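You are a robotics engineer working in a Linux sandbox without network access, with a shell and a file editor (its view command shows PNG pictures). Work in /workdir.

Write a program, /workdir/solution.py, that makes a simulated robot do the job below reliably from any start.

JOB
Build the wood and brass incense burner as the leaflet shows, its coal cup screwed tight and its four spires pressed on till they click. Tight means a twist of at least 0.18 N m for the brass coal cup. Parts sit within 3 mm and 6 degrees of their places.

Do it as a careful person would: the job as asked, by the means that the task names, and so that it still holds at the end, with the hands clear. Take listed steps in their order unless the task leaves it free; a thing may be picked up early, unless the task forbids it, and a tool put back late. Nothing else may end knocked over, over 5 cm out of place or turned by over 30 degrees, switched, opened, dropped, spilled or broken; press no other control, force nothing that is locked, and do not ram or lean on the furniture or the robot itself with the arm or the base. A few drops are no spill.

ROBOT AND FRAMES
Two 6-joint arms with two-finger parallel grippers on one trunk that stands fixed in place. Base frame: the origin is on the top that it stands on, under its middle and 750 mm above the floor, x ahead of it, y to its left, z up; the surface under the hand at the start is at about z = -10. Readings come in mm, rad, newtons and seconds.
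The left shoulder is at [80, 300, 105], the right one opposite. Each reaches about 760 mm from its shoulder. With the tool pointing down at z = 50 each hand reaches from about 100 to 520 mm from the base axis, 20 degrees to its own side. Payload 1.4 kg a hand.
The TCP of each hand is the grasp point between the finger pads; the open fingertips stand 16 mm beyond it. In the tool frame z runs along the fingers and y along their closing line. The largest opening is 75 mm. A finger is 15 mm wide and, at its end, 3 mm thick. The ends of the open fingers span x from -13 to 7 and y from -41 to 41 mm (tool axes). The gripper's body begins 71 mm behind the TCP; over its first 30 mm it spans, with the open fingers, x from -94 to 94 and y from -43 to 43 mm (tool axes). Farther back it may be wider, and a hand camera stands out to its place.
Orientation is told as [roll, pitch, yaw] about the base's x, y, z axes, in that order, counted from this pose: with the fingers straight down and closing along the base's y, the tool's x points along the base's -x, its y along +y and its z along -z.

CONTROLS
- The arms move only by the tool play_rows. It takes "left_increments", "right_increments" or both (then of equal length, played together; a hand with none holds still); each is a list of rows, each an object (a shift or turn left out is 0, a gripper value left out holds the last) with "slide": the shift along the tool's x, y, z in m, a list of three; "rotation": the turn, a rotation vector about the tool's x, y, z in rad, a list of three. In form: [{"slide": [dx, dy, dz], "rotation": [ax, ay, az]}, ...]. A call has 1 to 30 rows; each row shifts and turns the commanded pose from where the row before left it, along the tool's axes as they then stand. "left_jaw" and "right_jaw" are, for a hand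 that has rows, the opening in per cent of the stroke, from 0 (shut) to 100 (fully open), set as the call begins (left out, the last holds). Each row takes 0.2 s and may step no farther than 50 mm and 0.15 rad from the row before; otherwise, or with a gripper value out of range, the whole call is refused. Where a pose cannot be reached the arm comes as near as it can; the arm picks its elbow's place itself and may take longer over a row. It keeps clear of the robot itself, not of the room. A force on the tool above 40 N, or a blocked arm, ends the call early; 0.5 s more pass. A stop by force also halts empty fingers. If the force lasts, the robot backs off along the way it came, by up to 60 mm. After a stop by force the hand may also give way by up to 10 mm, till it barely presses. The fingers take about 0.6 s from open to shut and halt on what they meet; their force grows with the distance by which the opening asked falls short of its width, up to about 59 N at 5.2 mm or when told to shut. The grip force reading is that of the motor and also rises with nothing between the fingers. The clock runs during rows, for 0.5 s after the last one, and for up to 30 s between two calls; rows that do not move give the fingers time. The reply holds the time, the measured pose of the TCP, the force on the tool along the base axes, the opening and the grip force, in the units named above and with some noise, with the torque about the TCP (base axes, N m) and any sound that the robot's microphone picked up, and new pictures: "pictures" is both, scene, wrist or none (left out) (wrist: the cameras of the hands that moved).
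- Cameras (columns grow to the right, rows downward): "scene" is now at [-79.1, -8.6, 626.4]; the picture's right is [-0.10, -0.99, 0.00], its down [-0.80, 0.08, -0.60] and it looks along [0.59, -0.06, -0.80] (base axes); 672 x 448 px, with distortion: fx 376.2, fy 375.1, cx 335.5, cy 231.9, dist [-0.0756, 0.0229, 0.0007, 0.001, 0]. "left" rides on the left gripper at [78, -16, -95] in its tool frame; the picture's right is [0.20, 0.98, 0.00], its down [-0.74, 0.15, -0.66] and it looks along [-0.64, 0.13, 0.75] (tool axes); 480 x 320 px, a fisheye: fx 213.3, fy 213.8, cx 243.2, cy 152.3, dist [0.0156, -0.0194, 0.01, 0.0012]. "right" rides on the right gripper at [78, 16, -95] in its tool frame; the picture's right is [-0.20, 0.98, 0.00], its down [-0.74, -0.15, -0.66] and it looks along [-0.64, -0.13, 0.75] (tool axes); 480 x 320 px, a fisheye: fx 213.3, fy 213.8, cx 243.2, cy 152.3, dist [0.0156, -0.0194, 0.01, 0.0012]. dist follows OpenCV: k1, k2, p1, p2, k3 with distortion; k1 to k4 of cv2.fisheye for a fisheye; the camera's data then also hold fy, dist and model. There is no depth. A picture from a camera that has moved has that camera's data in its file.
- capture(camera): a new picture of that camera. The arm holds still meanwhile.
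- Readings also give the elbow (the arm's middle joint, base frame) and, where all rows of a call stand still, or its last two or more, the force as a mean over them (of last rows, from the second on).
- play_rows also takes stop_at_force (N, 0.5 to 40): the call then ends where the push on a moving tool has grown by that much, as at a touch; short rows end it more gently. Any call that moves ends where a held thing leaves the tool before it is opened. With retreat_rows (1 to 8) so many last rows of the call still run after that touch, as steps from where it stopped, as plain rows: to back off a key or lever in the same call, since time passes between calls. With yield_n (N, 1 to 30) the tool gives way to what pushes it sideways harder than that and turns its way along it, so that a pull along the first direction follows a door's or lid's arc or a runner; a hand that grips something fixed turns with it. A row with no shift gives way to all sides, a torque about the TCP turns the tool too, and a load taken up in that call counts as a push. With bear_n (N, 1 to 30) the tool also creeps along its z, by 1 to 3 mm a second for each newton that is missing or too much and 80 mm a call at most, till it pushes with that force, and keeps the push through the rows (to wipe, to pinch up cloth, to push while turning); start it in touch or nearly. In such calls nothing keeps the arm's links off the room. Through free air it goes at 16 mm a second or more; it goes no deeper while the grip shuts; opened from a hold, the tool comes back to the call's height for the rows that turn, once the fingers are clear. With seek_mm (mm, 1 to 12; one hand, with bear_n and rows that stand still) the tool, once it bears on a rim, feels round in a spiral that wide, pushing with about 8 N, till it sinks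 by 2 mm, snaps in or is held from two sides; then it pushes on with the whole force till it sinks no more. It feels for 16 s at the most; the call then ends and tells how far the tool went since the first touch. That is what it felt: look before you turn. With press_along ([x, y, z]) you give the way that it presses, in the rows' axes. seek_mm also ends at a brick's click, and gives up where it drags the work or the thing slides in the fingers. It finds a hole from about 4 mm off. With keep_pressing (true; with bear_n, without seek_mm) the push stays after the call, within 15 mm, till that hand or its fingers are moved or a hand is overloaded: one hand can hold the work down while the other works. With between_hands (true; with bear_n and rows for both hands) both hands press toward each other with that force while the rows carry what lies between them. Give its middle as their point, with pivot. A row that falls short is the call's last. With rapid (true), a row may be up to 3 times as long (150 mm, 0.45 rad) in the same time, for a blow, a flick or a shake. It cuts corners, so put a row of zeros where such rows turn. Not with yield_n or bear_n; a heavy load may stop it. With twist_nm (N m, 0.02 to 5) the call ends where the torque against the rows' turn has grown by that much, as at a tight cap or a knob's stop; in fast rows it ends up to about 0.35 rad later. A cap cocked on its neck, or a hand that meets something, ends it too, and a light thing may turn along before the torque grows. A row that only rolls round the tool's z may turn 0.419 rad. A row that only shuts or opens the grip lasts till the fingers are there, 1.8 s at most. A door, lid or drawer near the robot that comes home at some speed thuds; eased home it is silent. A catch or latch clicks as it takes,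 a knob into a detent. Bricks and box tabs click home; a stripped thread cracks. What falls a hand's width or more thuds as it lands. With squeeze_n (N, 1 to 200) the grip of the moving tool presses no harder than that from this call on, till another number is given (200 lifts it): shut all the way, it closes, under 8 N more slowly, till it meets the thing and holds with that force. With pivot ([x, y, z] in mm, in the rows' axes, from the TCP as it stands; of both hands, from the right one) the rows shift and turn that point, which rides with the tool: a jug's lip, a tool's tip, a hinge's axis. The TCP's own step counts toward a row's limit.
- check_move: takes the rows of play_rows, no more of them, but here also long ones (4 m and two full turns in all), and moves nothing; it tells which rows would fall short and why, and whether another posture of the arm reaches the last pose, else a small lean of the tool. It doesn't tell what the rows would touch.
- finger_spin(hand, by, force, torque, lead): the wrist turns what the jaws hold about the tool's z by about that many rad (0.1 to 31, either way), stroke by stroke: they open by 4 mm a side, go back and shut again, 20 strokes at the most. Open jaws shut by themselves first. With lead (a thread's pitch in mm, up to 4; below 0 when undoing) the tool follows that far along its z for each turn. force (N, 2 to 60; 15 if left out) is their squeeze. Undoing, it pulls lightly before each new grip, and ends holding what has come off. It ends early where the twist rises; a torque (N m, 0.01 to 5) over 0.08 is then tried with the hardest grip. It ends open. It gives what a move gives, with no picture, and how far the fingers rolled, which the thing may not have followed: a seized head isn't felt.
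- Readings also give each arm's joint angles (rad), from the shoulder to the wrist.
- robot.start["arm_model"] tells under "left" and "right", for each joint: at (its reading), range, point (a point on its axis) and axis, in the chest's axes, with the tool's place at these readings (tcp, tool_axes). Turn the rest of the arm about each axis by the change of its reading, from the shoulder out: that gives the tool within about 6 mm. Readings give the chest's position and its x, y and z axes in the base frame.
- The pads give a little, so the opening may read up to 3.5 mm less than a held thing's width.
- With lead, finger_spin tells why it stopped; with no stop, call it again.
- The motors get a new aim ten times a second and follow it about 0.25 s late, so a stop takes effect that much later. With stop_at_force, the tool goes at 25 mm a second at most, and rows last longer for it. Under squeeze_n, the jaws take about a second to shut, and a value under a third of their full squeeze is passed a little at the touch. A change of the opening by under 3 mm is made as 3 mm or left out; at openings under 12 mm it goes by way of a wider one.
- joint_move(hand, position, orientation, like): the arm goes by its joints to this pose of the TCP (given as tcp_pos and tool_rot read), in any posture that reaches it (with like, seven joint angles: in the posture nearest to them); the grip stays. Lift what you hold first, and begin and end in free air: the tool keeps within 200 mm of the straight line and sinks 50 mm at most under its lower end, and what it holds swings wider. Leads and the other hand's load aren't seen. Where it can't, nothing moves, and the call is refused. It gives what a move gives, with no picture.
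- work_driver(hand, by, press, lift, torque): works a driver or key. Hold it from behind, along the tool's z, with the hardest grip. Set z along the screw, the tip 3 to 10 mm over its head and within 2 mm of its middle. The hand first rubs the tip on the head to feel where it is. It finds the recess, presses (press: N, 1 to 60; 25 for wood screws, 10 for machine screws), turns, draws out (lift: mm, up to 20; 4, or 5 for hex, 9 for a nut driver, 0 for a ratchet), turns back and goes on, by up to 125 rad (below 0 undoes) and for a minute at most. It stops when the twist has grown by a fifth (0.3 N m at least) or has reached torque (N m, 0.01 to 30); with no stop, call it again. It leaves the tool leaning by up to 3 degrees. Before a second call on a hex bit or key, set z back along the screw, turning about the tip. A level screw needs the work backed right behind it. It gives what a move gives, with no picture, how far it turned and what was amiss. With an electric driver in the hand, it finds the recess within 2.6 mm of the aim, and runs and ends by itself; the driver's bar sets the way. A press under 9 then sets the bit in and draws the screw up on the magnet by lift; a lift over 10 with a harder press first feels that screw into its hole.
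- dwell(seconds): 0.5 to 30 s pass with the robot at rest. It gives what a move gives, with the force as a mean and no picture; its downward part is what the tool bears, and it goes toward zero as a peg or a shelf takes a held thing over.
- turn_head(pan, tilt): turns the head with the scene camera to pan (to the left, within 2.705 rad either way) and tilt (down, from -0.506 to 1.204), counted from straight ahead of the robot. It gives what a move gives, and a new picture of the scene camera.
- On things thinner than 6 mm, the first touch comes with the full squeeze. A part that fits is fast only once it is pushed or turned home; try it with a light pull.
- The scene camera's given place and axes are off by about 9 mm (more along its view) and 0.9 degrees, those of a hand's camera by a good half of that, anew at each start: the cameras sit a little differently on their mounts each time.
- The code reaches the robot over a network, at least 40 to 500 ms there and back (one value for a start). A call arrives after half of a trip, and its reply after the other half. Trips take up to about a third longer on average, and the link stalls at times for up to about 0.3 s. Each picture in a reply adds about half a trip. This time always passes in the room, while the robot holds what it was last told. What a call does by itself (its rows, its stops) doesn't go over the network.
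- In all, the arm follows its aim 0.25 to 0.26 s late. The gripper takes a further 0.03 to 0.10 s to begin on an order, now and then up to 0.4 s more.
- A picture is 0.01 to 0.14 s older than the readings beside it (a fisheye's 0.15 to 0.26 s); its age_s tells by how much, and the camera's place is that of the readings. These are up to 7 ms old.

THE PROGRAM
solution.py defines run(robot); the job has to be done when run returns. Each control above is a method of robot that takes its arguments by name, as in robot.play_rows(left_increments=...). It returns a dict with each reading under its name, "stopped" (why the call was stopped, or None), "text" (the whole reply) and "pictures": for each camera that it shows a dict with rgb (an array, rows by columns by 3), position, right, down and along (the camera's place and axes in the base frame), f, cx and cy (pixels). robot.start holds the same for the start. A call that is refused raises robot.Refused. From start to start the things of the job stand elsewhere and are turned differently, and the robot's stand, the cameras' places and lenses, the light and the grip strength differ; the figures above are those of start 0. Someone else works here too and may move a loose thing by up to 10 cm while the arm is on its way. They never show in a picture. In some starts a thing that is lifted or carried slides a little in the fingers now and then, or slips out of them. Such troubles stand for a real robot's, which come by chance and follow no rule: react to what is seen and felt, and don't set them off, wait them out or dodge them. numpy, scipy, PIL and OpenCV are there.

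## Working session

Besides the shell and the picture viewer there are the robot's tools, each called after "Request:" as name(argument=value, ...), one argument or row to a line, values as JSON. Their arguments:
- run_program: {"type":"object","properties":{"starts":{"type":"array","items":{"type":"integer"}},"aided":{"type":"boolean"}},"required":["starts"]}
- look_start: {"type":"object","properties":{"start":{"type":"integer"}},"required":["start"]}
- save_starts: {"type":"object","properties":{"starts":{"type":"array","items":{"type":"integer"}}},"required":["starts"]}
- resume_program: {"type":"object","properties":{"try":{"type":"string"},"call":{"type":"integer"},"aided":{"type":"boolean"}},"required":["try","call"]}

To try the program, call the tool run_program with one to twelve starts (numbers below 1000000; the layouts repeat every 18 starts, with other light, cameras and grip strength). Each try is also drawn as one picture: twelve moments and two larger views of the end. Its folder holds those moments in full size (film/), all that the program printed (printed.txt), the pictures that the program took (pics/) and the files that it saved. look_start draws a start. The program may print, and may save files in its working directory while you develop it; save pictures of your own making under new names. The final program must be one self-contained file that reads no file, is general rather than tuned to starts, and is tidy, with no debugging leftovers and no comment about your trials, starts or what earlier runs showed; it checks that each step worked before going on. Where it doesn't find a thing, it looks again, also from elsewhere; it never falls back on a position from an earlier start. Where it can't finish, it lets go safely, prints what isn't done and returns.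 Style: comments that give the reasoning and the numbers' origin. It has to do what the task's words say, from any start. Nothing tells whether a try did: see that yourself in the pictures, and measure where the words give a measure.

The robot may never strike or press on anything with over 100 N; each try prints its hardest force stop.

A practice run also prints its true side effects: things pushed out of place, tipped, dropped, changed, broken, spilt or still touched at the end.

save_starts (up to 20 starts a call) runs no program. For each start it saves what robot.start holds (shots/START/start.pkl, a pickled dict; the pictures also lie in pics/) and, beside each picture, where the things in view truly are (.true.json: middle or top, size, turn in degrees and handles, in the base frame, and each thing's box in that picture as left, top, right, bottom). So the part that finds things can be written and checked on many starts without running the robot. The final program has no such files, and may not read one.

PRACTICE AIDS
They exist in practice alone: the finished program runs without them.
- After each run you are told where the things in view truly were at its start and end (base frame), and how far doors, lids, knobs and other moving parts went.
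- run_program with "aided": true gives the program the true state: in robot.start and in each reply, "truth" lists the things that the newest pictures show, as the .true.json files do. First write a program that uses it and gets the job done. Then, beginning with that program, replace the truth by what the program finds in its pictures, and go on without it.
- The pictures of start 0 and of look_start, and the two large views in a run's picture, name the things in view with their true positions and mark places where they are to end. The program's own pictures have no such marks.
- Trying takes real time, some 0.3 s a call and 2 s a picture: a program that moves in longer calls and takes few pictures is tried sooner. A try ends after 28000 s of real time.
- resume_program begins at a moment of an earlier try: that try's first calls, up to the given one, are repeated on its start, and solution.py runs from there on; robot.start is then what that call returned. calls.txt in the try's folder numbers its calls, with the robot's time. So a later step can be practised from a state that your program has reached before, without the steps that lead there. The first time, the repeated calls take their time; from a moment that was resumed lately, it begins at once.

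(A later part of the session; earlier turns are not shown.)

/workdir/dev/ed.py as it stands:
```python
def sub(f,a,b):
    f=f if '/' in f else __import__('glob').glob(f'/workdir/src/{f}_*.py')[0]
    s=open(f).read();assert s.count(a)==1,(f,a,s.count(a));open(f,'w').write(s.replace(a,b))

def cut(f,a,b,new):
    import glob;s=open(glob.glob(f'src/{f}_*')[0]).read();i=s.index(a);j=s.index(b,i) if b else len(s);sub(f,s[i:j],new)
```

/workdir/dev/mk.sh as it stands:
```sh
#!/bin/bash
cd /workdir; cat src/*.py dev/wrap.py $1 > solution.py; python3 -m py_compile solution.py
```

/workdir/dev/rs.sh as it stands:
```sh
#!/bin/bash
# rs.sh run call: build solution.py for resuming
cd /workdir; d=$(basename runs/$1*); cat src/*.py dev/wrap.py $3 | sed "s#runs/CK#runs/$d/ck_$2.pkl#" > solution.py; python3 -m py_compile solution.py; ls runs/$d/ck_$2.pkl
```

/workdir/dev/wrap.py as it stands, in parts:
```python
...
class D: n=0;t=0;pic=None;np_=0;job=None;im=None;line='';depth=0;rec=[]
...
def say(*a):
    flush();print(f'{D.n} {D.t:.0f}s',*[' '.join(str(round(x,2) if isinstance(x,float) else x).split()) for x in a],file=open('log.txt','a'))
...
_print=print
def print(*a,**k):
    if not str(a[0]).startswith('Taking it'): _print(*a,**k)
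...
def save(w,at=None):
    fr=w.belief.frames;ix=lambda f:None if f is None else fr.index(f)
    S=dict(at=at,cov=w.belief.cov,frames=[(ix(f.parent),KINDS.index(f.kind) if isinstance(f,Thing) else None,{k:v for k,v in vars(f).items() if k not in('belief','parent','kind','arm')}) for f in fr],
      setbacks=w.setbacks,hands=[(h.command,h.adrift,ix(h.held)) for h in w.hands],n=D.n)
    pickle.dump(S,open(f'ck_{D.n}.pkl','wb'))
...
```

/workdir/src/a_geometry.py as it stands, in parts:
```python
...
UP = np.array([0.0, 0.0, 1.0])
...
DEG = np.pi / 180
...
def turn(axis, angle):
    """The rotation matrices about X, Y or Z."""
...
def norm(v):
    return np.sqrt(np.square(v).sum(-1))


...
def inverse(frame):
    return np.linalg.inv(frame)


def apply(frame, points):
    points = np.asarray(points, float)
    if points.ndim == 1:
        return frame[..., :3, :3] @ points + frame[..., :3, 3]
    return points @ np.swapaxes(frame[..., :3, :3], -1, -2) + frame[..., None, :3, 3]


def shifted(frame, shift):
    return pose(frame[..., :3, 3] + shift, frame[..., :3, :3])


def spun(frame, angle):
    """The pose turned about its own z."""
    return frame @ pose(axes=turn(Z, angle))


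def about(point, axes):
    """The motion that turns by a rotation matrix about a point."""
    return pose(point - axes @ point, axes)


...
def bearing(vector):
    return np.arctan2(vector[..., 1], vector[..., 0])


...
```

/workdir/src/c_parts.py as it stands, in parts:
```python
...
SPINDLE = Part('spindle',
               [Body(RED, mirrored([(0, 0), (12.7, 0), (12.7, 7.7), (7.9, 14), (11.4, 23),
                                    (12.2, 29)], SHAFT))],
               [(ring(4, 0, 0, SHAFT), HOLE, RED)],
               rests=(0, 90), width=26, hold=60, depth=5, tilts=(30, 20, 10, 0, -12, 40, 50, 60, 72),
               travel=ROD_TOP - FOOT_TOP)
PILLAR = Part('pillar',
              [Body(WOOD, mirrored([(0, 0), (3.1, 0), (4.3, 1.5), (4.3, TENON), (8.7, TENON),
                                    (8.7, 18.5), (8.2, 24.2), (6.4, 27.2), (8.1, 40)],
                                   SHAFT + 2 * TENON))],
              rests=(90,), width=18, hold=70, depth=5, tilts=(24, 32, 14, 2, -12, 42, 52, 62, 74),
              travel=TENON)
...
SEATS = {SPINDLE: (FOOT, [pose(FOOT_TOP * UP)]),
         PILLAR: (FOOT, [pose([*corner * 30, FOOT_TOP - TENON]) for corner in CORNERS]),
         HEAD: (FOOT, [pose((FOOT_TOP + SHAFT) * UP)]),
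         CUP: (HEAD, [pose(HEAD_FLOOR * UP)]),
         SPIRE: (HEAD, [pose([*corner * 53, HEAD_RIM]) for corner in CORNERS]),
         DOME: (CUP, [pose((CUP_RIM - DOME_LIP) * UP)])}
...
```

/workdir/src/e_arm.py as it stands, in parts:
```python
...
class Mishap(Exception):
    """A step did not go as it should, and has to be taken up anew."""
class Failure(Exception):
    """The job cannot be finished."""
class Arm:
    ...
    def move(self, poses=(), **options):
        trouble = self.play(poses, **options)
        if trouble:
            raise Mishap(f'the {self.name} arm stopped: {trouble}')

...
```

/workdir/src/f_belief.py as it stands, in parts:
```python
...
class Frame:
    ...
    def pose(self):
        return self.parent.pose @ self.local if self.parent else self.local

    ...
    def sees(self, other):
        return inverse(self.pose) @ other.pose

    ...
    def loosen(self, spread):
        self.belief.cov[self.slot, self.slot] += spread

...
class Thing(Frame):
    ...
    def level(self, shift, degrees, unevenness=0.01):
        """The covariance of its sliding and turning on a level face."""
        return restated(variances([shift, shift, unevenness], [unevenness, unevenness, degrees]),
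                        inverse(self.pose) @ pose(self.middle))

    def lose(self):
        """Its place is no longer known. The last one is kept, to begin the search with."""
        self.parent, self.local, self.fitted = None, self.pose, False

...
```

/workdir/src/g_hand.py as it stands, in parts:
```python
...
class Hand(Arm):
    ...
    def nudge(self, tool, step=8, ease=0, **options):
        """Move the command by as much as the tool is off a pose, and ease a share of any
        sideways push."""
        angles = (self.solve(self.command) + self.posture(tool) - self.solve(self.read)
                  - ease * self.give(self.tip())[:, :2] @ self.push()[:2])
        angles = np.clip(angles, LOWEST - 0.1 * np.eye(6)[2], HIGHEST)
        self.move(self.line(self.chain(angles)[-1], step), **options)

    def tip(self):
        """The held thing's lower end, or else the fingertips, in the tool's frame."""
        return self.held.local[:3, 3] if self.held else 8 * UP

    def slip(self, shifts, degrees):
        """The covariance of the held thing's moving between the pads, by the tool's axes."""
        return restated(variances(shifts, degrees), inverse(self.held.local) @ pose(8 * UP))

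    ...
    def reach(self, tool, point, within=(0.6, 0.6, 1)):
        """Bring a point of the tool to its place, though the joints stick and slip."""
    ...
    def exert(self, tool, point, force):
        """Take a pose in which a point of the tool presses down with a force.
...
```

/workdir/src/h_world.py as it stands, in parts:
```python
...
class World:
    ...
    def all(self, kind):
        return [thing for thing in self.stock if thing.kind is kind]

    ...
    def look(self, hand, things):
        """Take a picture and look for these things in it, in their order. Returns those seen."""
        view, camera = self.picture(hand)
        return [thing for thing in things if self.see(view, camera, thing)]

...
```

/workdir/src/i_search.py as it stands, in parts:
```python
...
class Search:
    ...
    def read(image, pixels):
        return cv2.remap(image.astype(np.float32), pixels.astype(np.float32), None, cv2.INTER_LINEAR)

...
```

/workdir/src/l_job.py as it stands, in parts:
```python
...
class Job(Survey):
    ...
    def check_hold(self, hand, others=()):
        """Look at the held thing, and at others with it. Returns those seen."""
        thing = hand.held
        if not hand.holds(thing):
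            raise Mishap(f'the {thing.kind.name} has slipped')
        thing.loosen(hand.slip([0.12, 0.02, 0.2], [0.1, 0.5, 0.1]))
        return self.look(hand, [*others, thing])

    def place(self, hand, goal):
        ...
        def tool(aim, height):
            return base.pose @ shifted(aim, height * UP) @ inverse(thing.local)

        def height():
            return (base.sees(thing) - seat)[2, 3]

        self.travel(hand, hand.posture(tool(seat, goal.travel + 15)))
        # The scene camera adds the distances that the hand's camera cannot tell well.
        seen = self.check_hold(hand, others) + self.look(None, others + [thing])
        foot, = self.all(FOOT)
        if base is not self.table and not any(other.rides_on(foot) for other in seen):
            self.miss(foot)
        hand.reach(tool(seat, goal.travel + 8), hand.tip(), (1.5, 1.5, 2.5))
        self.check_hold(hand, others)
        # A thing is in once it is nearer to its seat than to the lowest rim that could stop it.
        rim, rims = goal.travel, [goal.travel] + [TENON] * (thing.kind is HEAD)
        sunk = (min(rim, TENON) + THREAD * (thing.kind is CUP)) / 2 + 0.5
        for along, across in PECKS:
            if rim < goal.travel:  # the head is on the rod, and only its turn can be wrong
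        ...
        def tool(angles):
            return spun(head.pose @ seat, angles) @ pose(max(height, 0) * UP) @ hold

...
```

View /workdir/v/a.png

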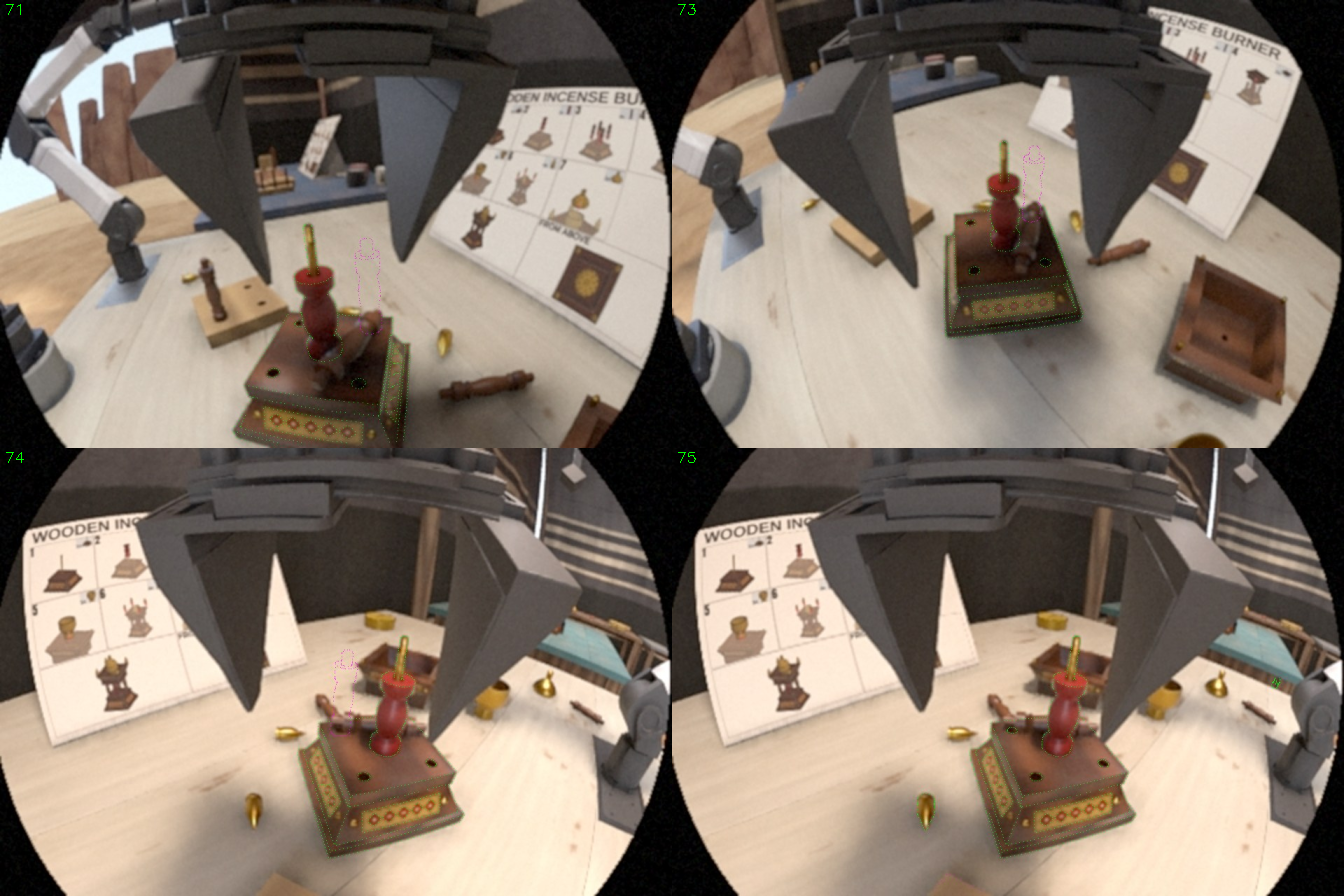

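```bash
cd /workdir && cat dev/replay.py dev/off.py dev/fitlib.py; python3 - <<'E'
import glob,re,collections
T=collections.defaultdict(list)
for d in sorted(glob.glob('runs/0[45]0_*')):
    u=None
    for l in open(d+'/log.txt'):
        w=l.split()+["",""]
        if w[2]=='grasp' and 'pilla' in l: t=float(w[6]);u=None
        if w[2]=='upright?': u=''.join(re.findall(r', (\d+)',l.split('true')[1])) if 'true' in l else None
        if w[2]=='ADVANCE' and u: T[round(t/5)*5].append(u);u=None
for k in sorted(T): print(k,collections.Counter(T[k]))
E
sed -n '/^class Belief/,/^class Frame/p' src/f_belief.py
```

```text
exec(open('dev/fitlib.py').read())
R=Run(sys.argv[1]);kind=eval(sys.argv[2]);o=[]
for f in R.fits:
    if KINDS[f['kind']] is kind and f['result'] is not None:
        v,sc,t=R.inputs(f);a=Fit(v,sc,t);o.append(f"{f['pic']}{'h' if v.fisheye else 's'}:{f['result']*100:.0f}>{a.quality*100:.0f}")
print(*o)
import sys,glob,pickle,json,time;sys.path.insert(0,'dev')
for f in sorted(glob.glob('src/*.py')): exec(compile(open(f).read(),f,'exec'))
np.set_printoptions(precision=2,suppress=True,linewidth=190)
NAMES={'incense burner foot':(FOOT,75.3),'turned pillar':(PILLAR,43),'red middle spindle':(SPINDLE,32),'incense burner head':(HEAD,28.2),'pierced brass dome':(DOME,25),'brass coal cup':(CUP,27),'brass corner spire':(SPIRE,16.5),'pillar holder':(HOLDER,10),'leaflet':(LEAFLET,132.5),'tin of brass polish':(TIN,14)}
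def truepose(t): return pose(t['centre'],turn(Z,t['yaw']*DEG)@turn(Y,t['tilt']*DEG))@pose([0,0,-NAMES[t['name']][1]])
def truth(s): return [t for t in json.load(open(f'shots/{s}/pics/000_scene.true.json'))['things'] if t['name'] in NAMES]
class Rb:
    def __init__(s,n): s.start=pickle.load(open(f'shots/{n}/start.pkl','rb'))
exec(open('dev/off.py').read())
KINDS=[k for k,_ in NAMES.values()]
class Run:
    def __init__(s,run):
        s.d=glob.glob(f'runs/{run}*')[0];s.rec=pickle.load(open(s.d+'/rec.pkl','rb'));s.fits=pickle.load(open(s.d+'/fits.pkl','rb'))
        s.pics=[None]+[p for n,k,r in s.rec[1:] for p in r.get('pictures',{}).values()];s.v={}
    def view(s,n):
        if n not in s.v: s.v={n:View(s.pics[n])}
        return s.v[n]
    def inputs(s,f):
        k=KINDS[f['kind']]
        scene=[(k.shape,f['start'])]+[(KINDS[a].shape if isinstance(a,int) else fingers(a) if isinstance(a,float) else Shape([Balls(*a)]),b) for a,b in f['scene']]
        m=k.body.middle;noise=variances(0.15,0.25);noise[:3,:3]+=np.outer(*[0.003*(inverse(f['start'])[:3,3]-m)]*2)
        return s.view(f['pic']),scene,f['spread']+restated(noise,pose(m))
U=np.r_[1,1,1,DEG,DEG,DEG]
def draw(view,scene,frame,box=None,S=3,label=''):
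    im=cv2.resize((255*np.clip(view.colour[...,::-1],0,1)**.6).astype(np.uint8),None,fx=S,fy=S,interpolation=cv2.INTER_CUBIC)
    o=Outline(view,[(scene[0][0],frame)]+scene[1:]);p=o.project(frame)[0]
    q=o.quality(frame) if len(p) else 0
    if len(p):
      met=(abs(o.misses(frame))<1)&(o.strength>.25*o.trust)
      for (x,y),m,t in zip(p*S+(S-1)/2,met,o.trust): cv2.circle(im,(int(round(x)),int(round(y))),1 if t>.7 else 0,(0,255,0) if m else (255,0,255),-1)
    if box is None: box=np.r_[np.maximum(p.min(0)-12,0),p.max(0)+12].astype(int) if len(p) else [0,0,50,50]
    im=im[box[1]*S:box[3]*S,box[0]*S:box[2]*S]
    im=np.ascontiguousarray(im[::-1,::-1] if view.fisheye else im);cv2.putText(im,f'{label} {q:.2f}',(2,12),0,.45,(255,255,0));return im
def sheet(ims,W=1500,name='v/a.png'):
    rows=[[]]
    for im in ims:
        if sum(i.shape[1]+2 for i in rows[-1])+im.shape[1]>W and rows[-1]: rows.append([])
        rows[-1].append(im[:,:W])
    out=np.zeros((sum(max(i.shape[0] for i in r)+2 for r in rows),min(W,max(sum(i.shape[1]+2 for i in r) for r in rows)),3),np.uint8);y=0
    for r in rows:
        x=0
        for i in r: out[y:y+i.shape[0],x:x+i.shape[1]]=i;x+=i.shape[1]+2
        y+=max(i.shape[0] for i in r)+2
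    cv2.imwrite(name,out)
from scipy.spatial import cKDTree
def dims(make,p0,data,free,rounds=3,sig=1.5):
    """data: list of [view,F,others]"""
    p=dict(p0)
    for rd in range(rounds):
        sh=make(p);H=np.eye(len(free))/sig**2;g=np.array([(p[k]-p0[k])/sig**2 for k in free])
        alts=[make({**p,k:p[k]+0.02}) for k in free];ss=[]
        for d in data:
            view=d[0];f=Fit(view,[(sh,d[1])]+d[2],variances(1.,1.));F=d[1]=f.frame;o=f.outline
            if f.quality==0: continue
            e=o.misses(F);w=o.trust*o.strength**2/(1+(e/0.9)**2)**2;ss.append(f.quality)
            J=np.einsum('np,npi->ni',o.across,o.flow(F));K=[]
            for a in alts:
                E=[b.edges(inverse(F)[:3,3]) for b in a.bodies]
                P=np.vstack([a.marks[:,:3]]+[x[0] for x in E]);A=np.vstack([a.marks[:,3:6]]+[x[1] for x in E])
                dd,j=cKDTree(np.c_[P,A*5]).query(np.c_[o.points,o.along*5])
                Q=P[j]+A[j]*((o.points-P[j])*A[j]).sum(1)[:,None]
                k=((view.pixels(apply(F,Q))-o.found)*o.across).sum(1)-e
                K.append(np.where(norm(Q-o.points)<0.1,k/0.02,0))
            K=np.array(K).T
            A=J.T@(J*w[:,None])+np.diag(1/np.array([10,10,10,.05,.05,.05])**2);Bm=J.T@(K*w[:,None])
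            H+=K.T@(K*w[:,None])-Bm.T@np.linalg.solve(A,Bm);g+=K.T@(w*e)-Bm.T@np.linalg.solve(A,J.T@(w*e))
        x=-np.linalg.solve(H,g)
        for k,v in zip(free,x):p[k]+=v
    sd=np.sqrt(np.diag(np.linalg.inv(H)))*0.5
    print(' '.join(f'{k}={p[k]:.2f}±{s:.2f}' for k,s in zip(free,sd)),np.round(ss,2))
    return p
15 Counter({'0': 1})
20 Counter({'0': 2, '1': 2})
25 Counter({'0': 32, '1': 8, '2': 1, '4': 1})
30 Counter({'0': 33, '1': 13})
35 Counter({'0': 1})
40 Counter({'1': 2, '0': 1, '4': 1})
65 Counter({'179': 1})
75 Counter({'179': 1})
90 Counter({'1': 1})
class Belief:
    """The joint covariance of the errors of all frames."""

    def __init__(self):
        self.frames, self.cov = [], np.zeros((0, 0))

    def add(self, frame, spread):
        self.frames.append(frame)
        self.cov = np.pad(self.cov, (0, len(spread)))
        frame.slot = slice(len(self.cov) - len(spread), len(self.cov))
        self.cov[frame.slot, frame.slot] = spread

    def slopes(self, a, b):
        """The small motion of frame b, as seen from a, that each error gives."""
        return adjoint(inverse(b.pose)) @ (b.slopes() - a.slopes())

    def spread(self, a, b):
        slopes = self.slopes(a, b)
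        return slopes @ self.cov @ slopes.T

    def chain(self, a, b):
        """The frames whose errors change the pose of b as seen from a."""
        slopes = self.slopes(a, b)
        return {frame for frame in self.frames if abs(slopes[:, frame.slot]).max() > 1e-6}

    def slack(self, frames):
        """What mishaps to these frames would add to the covariance."""
        return block_diag(*[frame.slack * (frame in frames) for frame in self.frames])

    def learn(self, a, b, found, after, noise):
        """Take in a fit of b's pose seen from a, which narrowed spread + noise down to after."""
        illusion = np.zeros(6)  # the share of the surprise that is put down to the fit itself
        for _ in range(3):  # the slopes change a little as the frames move
            slopes = self.slopes(a, b)
            before = slopes @ self.cov @ slopes.T + noise
            gain = self.cov @ slopes.T @ inverse(before)
            surprise = motion(nudged(a.sees(b), illusion), found)
            illusion += noise @ inverse(before) @ surprise
            for frame in self.frames:
                frame.correct(gain[frame.slot] @ surprise)
        self.cov -= gain @ (before - after) @ gain.T
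        self.cov = (self.cov + self.cov.T) / 2

    def tie(self, a, b, misses):
        """Take in that misses(b's pose seen from a), in standard deviations, are about zero."""
        values = np.array([misses(nudged(a.sees(b), step)) for step in 1e-5 * np.eye(7, 6)])
        slopes = (values[:6] - values[6]).T / 1e-5 @ self.slopes(a, b)
        gain = self.cov @ slopes.T @ inverse(slopes @ self.cov @ slopes.T + np.eye(len(slopes)))
        for frame in self.frames:
            frame.correct(-gain[frame.slot] @ values[6])
        self.cov -= gain @ slopes @ self.cov


class Frame:
```

```bash
cd /workdir && cat > dev/x6.py <<'E'
def experiment(w,hand,base,seat,others):
    p=hand.held;D.seat=None
    def tr():
        t=min((t for t in D.last if t['name']=='turned pillar'),key=lambda t:norm(p.middle-t['centre']))
        return t['tilt'] if norm(p.middle-t['centre'])<25 else 99,int(t['centre'][2])
    for k in range(N):
        off=inverse(seat)@base.sees(p)
        up=base.pose@spun(seat,bearing(off[:3,0]))@pose(1*UP)
        def T(x,y):
            ax=turn(Z,bearing(hand.tool.pose[:3,1]))@[x,y,0]
            return about(apply(up,7*UP),Rotation.from_rotvec(ax*DEG).as_matrix())@up@inverse(p.local)
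        x=XT*(-1)**k;y=YT*(-1)**(k//2)
        hand.nudge(T(x,y),still=1);hand.reach(T(x,y),5*UP,(.4,.4,1))
        s=f'{x},{y}:{tr()}'
        hand.move(opening=OP,still=4);s+=f' {hand.opening} {tr()}'
        if tr()[0]<9:
            hand.nudge(T(x,0),step=.4);s+=f' {tr()[0]}'
            hand.reach(T(x,0),5*UP,(.6,.6,3));s+=f' {tr()[0]}'
        hand.move(opening=30,still=4);s+=f' > {tr()}'
        _print(s)
        if tr()[0]>3: break
        up=shifted(up,-1*UP);hand.held=None;hand.reach(up@inverse(p.local),5*UP,(.5,.5,1));hand.held=p
        hand.move(opening=0,still=6);p.local=inverse(hand.tool.pose)@up;p.loosen(hand.slip([.3,.3,.5],[.5,.5,2]));base.loosen(base.level(1,1))
        hand.nudge(shifted(hand.tool.pose,3*UP));w.check_hold(hand,others)
    w.withdraw=lambda:None
    raise Failure('done')
Job.straighten=experiment
N,XT,YT,OP=20,1.5,2.5,19.2
E
bash dev/rs.sh 050_start66 54 dev/x6.py
```

```text
runs/050_start66/ck_54.pkl
```

Request:
resume_program(
  try="050_start66",
  call=54,
  aided=true,
)

```text
start 66: the program ran to its end; ended at 122 s after 35 calls; force stops 0; side effects: none; picture: runs/052_start66/film.png
truly, at the start (base frame, mm): incense burner foot middle [323.0, -90.0, 75.0], turned -40.0 degrees; turned pillar middle [289.0, 120.0, 52.0], turned -75.0 degrees; turned pillar middle [303.0, 70.0, 52.0], turned -75.0 degrees; turned pillar middle [239.0, 107.0, 52.0], turned -75.0 degrees; turned pillar middle [252.0, 57.0, 52.0], turned -75.0 degrees; red middle spindle middle [542.0, 37.0, 32.0], turned 15.0 degrees; incense burner head middle [430.0, -285.0, 28.0], turned 104.0 degrees; pierced brass dome middle [210.0, -510.0, 25.0], turned 173.0 degrees; brass coal cup middle [298.0, -312.0, 27.0],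 turned -178.0 degrees; brass corner spire middle [198.0, 217.0, 7.0], turned 6.0 degrees; brass corner spire middle [221.0, 273.0, 7.0], turned 111.0 degrees; brass corner spire middle [391.0, 25.0, 7.0], turned 142.0 degrees; brass corner spire middle [454.0, -74.0, 7.0], turned -132.0 degrees; pillar holder middle [271.0, 88.0, 10.0], turned -75.0 degrees; tin of brass polish middle [662.0, -574.0, 14.0], turned -82.0 degrees; leaflet middle [702.0, -33.0, 132.0], turned -94.0 degrees
truly, at the end (base frame, mm): incense burner foot middle [326.0, -90.0, 75.0], turned -40.0 degrees; turned pillar middle [415.0, 8.0, 9.0], turned -82.0 degrees; turned pillar middle [303.0, 70.0, 52.0], turned -75.0 degrees; turned pillar middle [239.0, 107.0, 52.0], turned -75.0 degrees; turned pillar middle [252.0, 57.0, 52.0], turned -75.0 degrees; red middle spindle middle [326.0, -90.0, 86.0], turned -7.0 degrees; incense burner head middle [430.0, -285.0, 28.0], turned 104.0 degrees; pierced brass dome middle [210.0, -510.0, 25.0], turned 173.0 degrees; brass coal cup middle [298.0, -312.0, 27.0], turned -178.0 degrees; brass corner spire middle [198.0, 217.0, 7.0], turned 6.0 degrees; brass corner spire middle [221.0, 273.0, 7.0], turned 111.0 degrees; brass corner spire middle [397.0, 33.0, 7.0], turned 52.0 degrees; brass corner spire middle [454.0, -74.0, 7.0], turned -132.0 degrees; pillar holder middle [271.0, 88.0, 10.0], turned -75.0 degrees; leaflet middle [702.0, -33.0, 132.0], turned -94.0 degrees
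1.5,2.5:(2, 87) 18.9 (99, 9) > (99, 9)
FAILURE done
```

```bash
cd /workdir && python3 - <<'E'
exec(open('dev/ed.py').read())
sub('l',"""            self.check_hold(hand, others)
            self.look(None, others + [pillar])
""","""            self.check_hold(hand, others)
""")
E
cat > dev/x6.py <<'E'
D.used=[];D.pairs=[];D.trials=[]
def shot(w,h): w.robot.capture(camera=h.name);return D.np_
_grasp=Job.grasp
def grasp(w,h,t):
    if t.kind is not PILLAR: return _grasp(w,h,t)
    h.move(still=1);a=shot(w,h);F=h.camera.sees(t);B=h.camera.sees(t.parent);o=h.opening
    _grasp(w,h,t);D.pairs.append(('grasp',shot(w,h),a,F,B,h.camera.sees(h.tool),h.opening,o))
Job.grasp=grasp
_vac=Job.vacant
Job.vacant=lambda w,t,b,S:[s for s in _vac(w,t,b,S) if not any(norm(s[:3,3]-u)<5 for u in D.used)]
_rel=Job.release
def release(w,hand,base):
    p=hand.held
    if p.kind is not PILLAR or base is w.table: return _rel(w,hand,base)
    D.seat=None;rng=np.random.default_rng(int(abs(hand.read[0,3])*1000))
    seat=min(SEATS[PILLAR][1],key=lambda s:norm((s-base.sees(p))[:3,3]));D.used.append(seat[:3,3]);others=[base]+w.all(SPINDLE)
    def tr():
        t=min((t for t in D.last if t['name']=='turned pillar'),key=lambda t:norm(p.middle-t['centre']))
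        f=next(t for t in D.last if 'foot' in t['name'])
        return (t['tilt'] if norm(p.middle-t['centre'])<30 else 99),int(t['centre'][2]-f['centre'][2]-10)
    line=''
    try:
      for k in range(9):
        up=base.pose@spun(seat,bearing((inverse(seat)@base.sees(p))[:3,0]));H,A=1.5,0
        if k:
            H=rng.choice([0,1.5,4,7]);A=rng.integers(8)*45
            ax=turn(Z,bearing(up[:3,3]-base.pose[:3,3])+A*DEG)@[0,1,0]
            T=about(apply(up,8*UP),Rotation.from_rotvec(ax*1.6*DEG).as_matrix())@shifted(up,H*UP)@inverse(p.local)
            hand.nudge(T,still=1);hand.reach(T,5*UP,(.4,.4,1))
            if H==0: hand.exert(T,hand.tip(),3)
        t0=tr();a=shot(w,hand);o=hand.opening;F=hand.camera.sees(p)
        hand.move(opening=33,still=1);t1=tr();hand.move(still=3);t2=tr()
        D.trials.append((k,float(H),int(A),*t0,t1[0],t2[0],*seat[:2,3]));line+=f' {t0[0]}@{t0[1]}'+(f'>{t2[0]}' if t2[0] else '')
        if t2[0]>3: break
        D.pairs.append((f'rel{k}',a,shot(w,hand),F,hand.camera.sees(base),hand.camera.sees(hand.tool),o,hand.opening))
        if k==8: break
        hand.held=None;hand.reach(up@inverse(p.local),5*UP,(.5,.5,1));hand.held=p
        hand.move(opening=0,still=6);p.local=inverse(hand.tool.pose)@up;p.loosen(hand.slip([.3,.3,.5],[.5,.5,2]));base.loosen(base.level(1,1))
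        hand.nudge(shifted(hand.tool.pose,3*UP));w.check_hold(hand,others)
    except Mishap: line+=' M'
    say('TRIALS',line);pickle.dump((D.pairs,D.trials),open('exp.pkl','wb'))
    base.loosen(base.level(3,3));hand.held=p
    if not _rel(w,hand,base): p.lose()
    w.stock.remove(p);D.gone.append(p)
    if len(D.gone)==4:
        for q in D.gone: q.lose();w.stock.append(q)
        save(w);raise Failure(f'done {D.n}')
    raise Mishap('next')
D.gone=[]
Job.release=release
E
bash dev/mk.sh dev/x6.py
```

```text
(no output)
```

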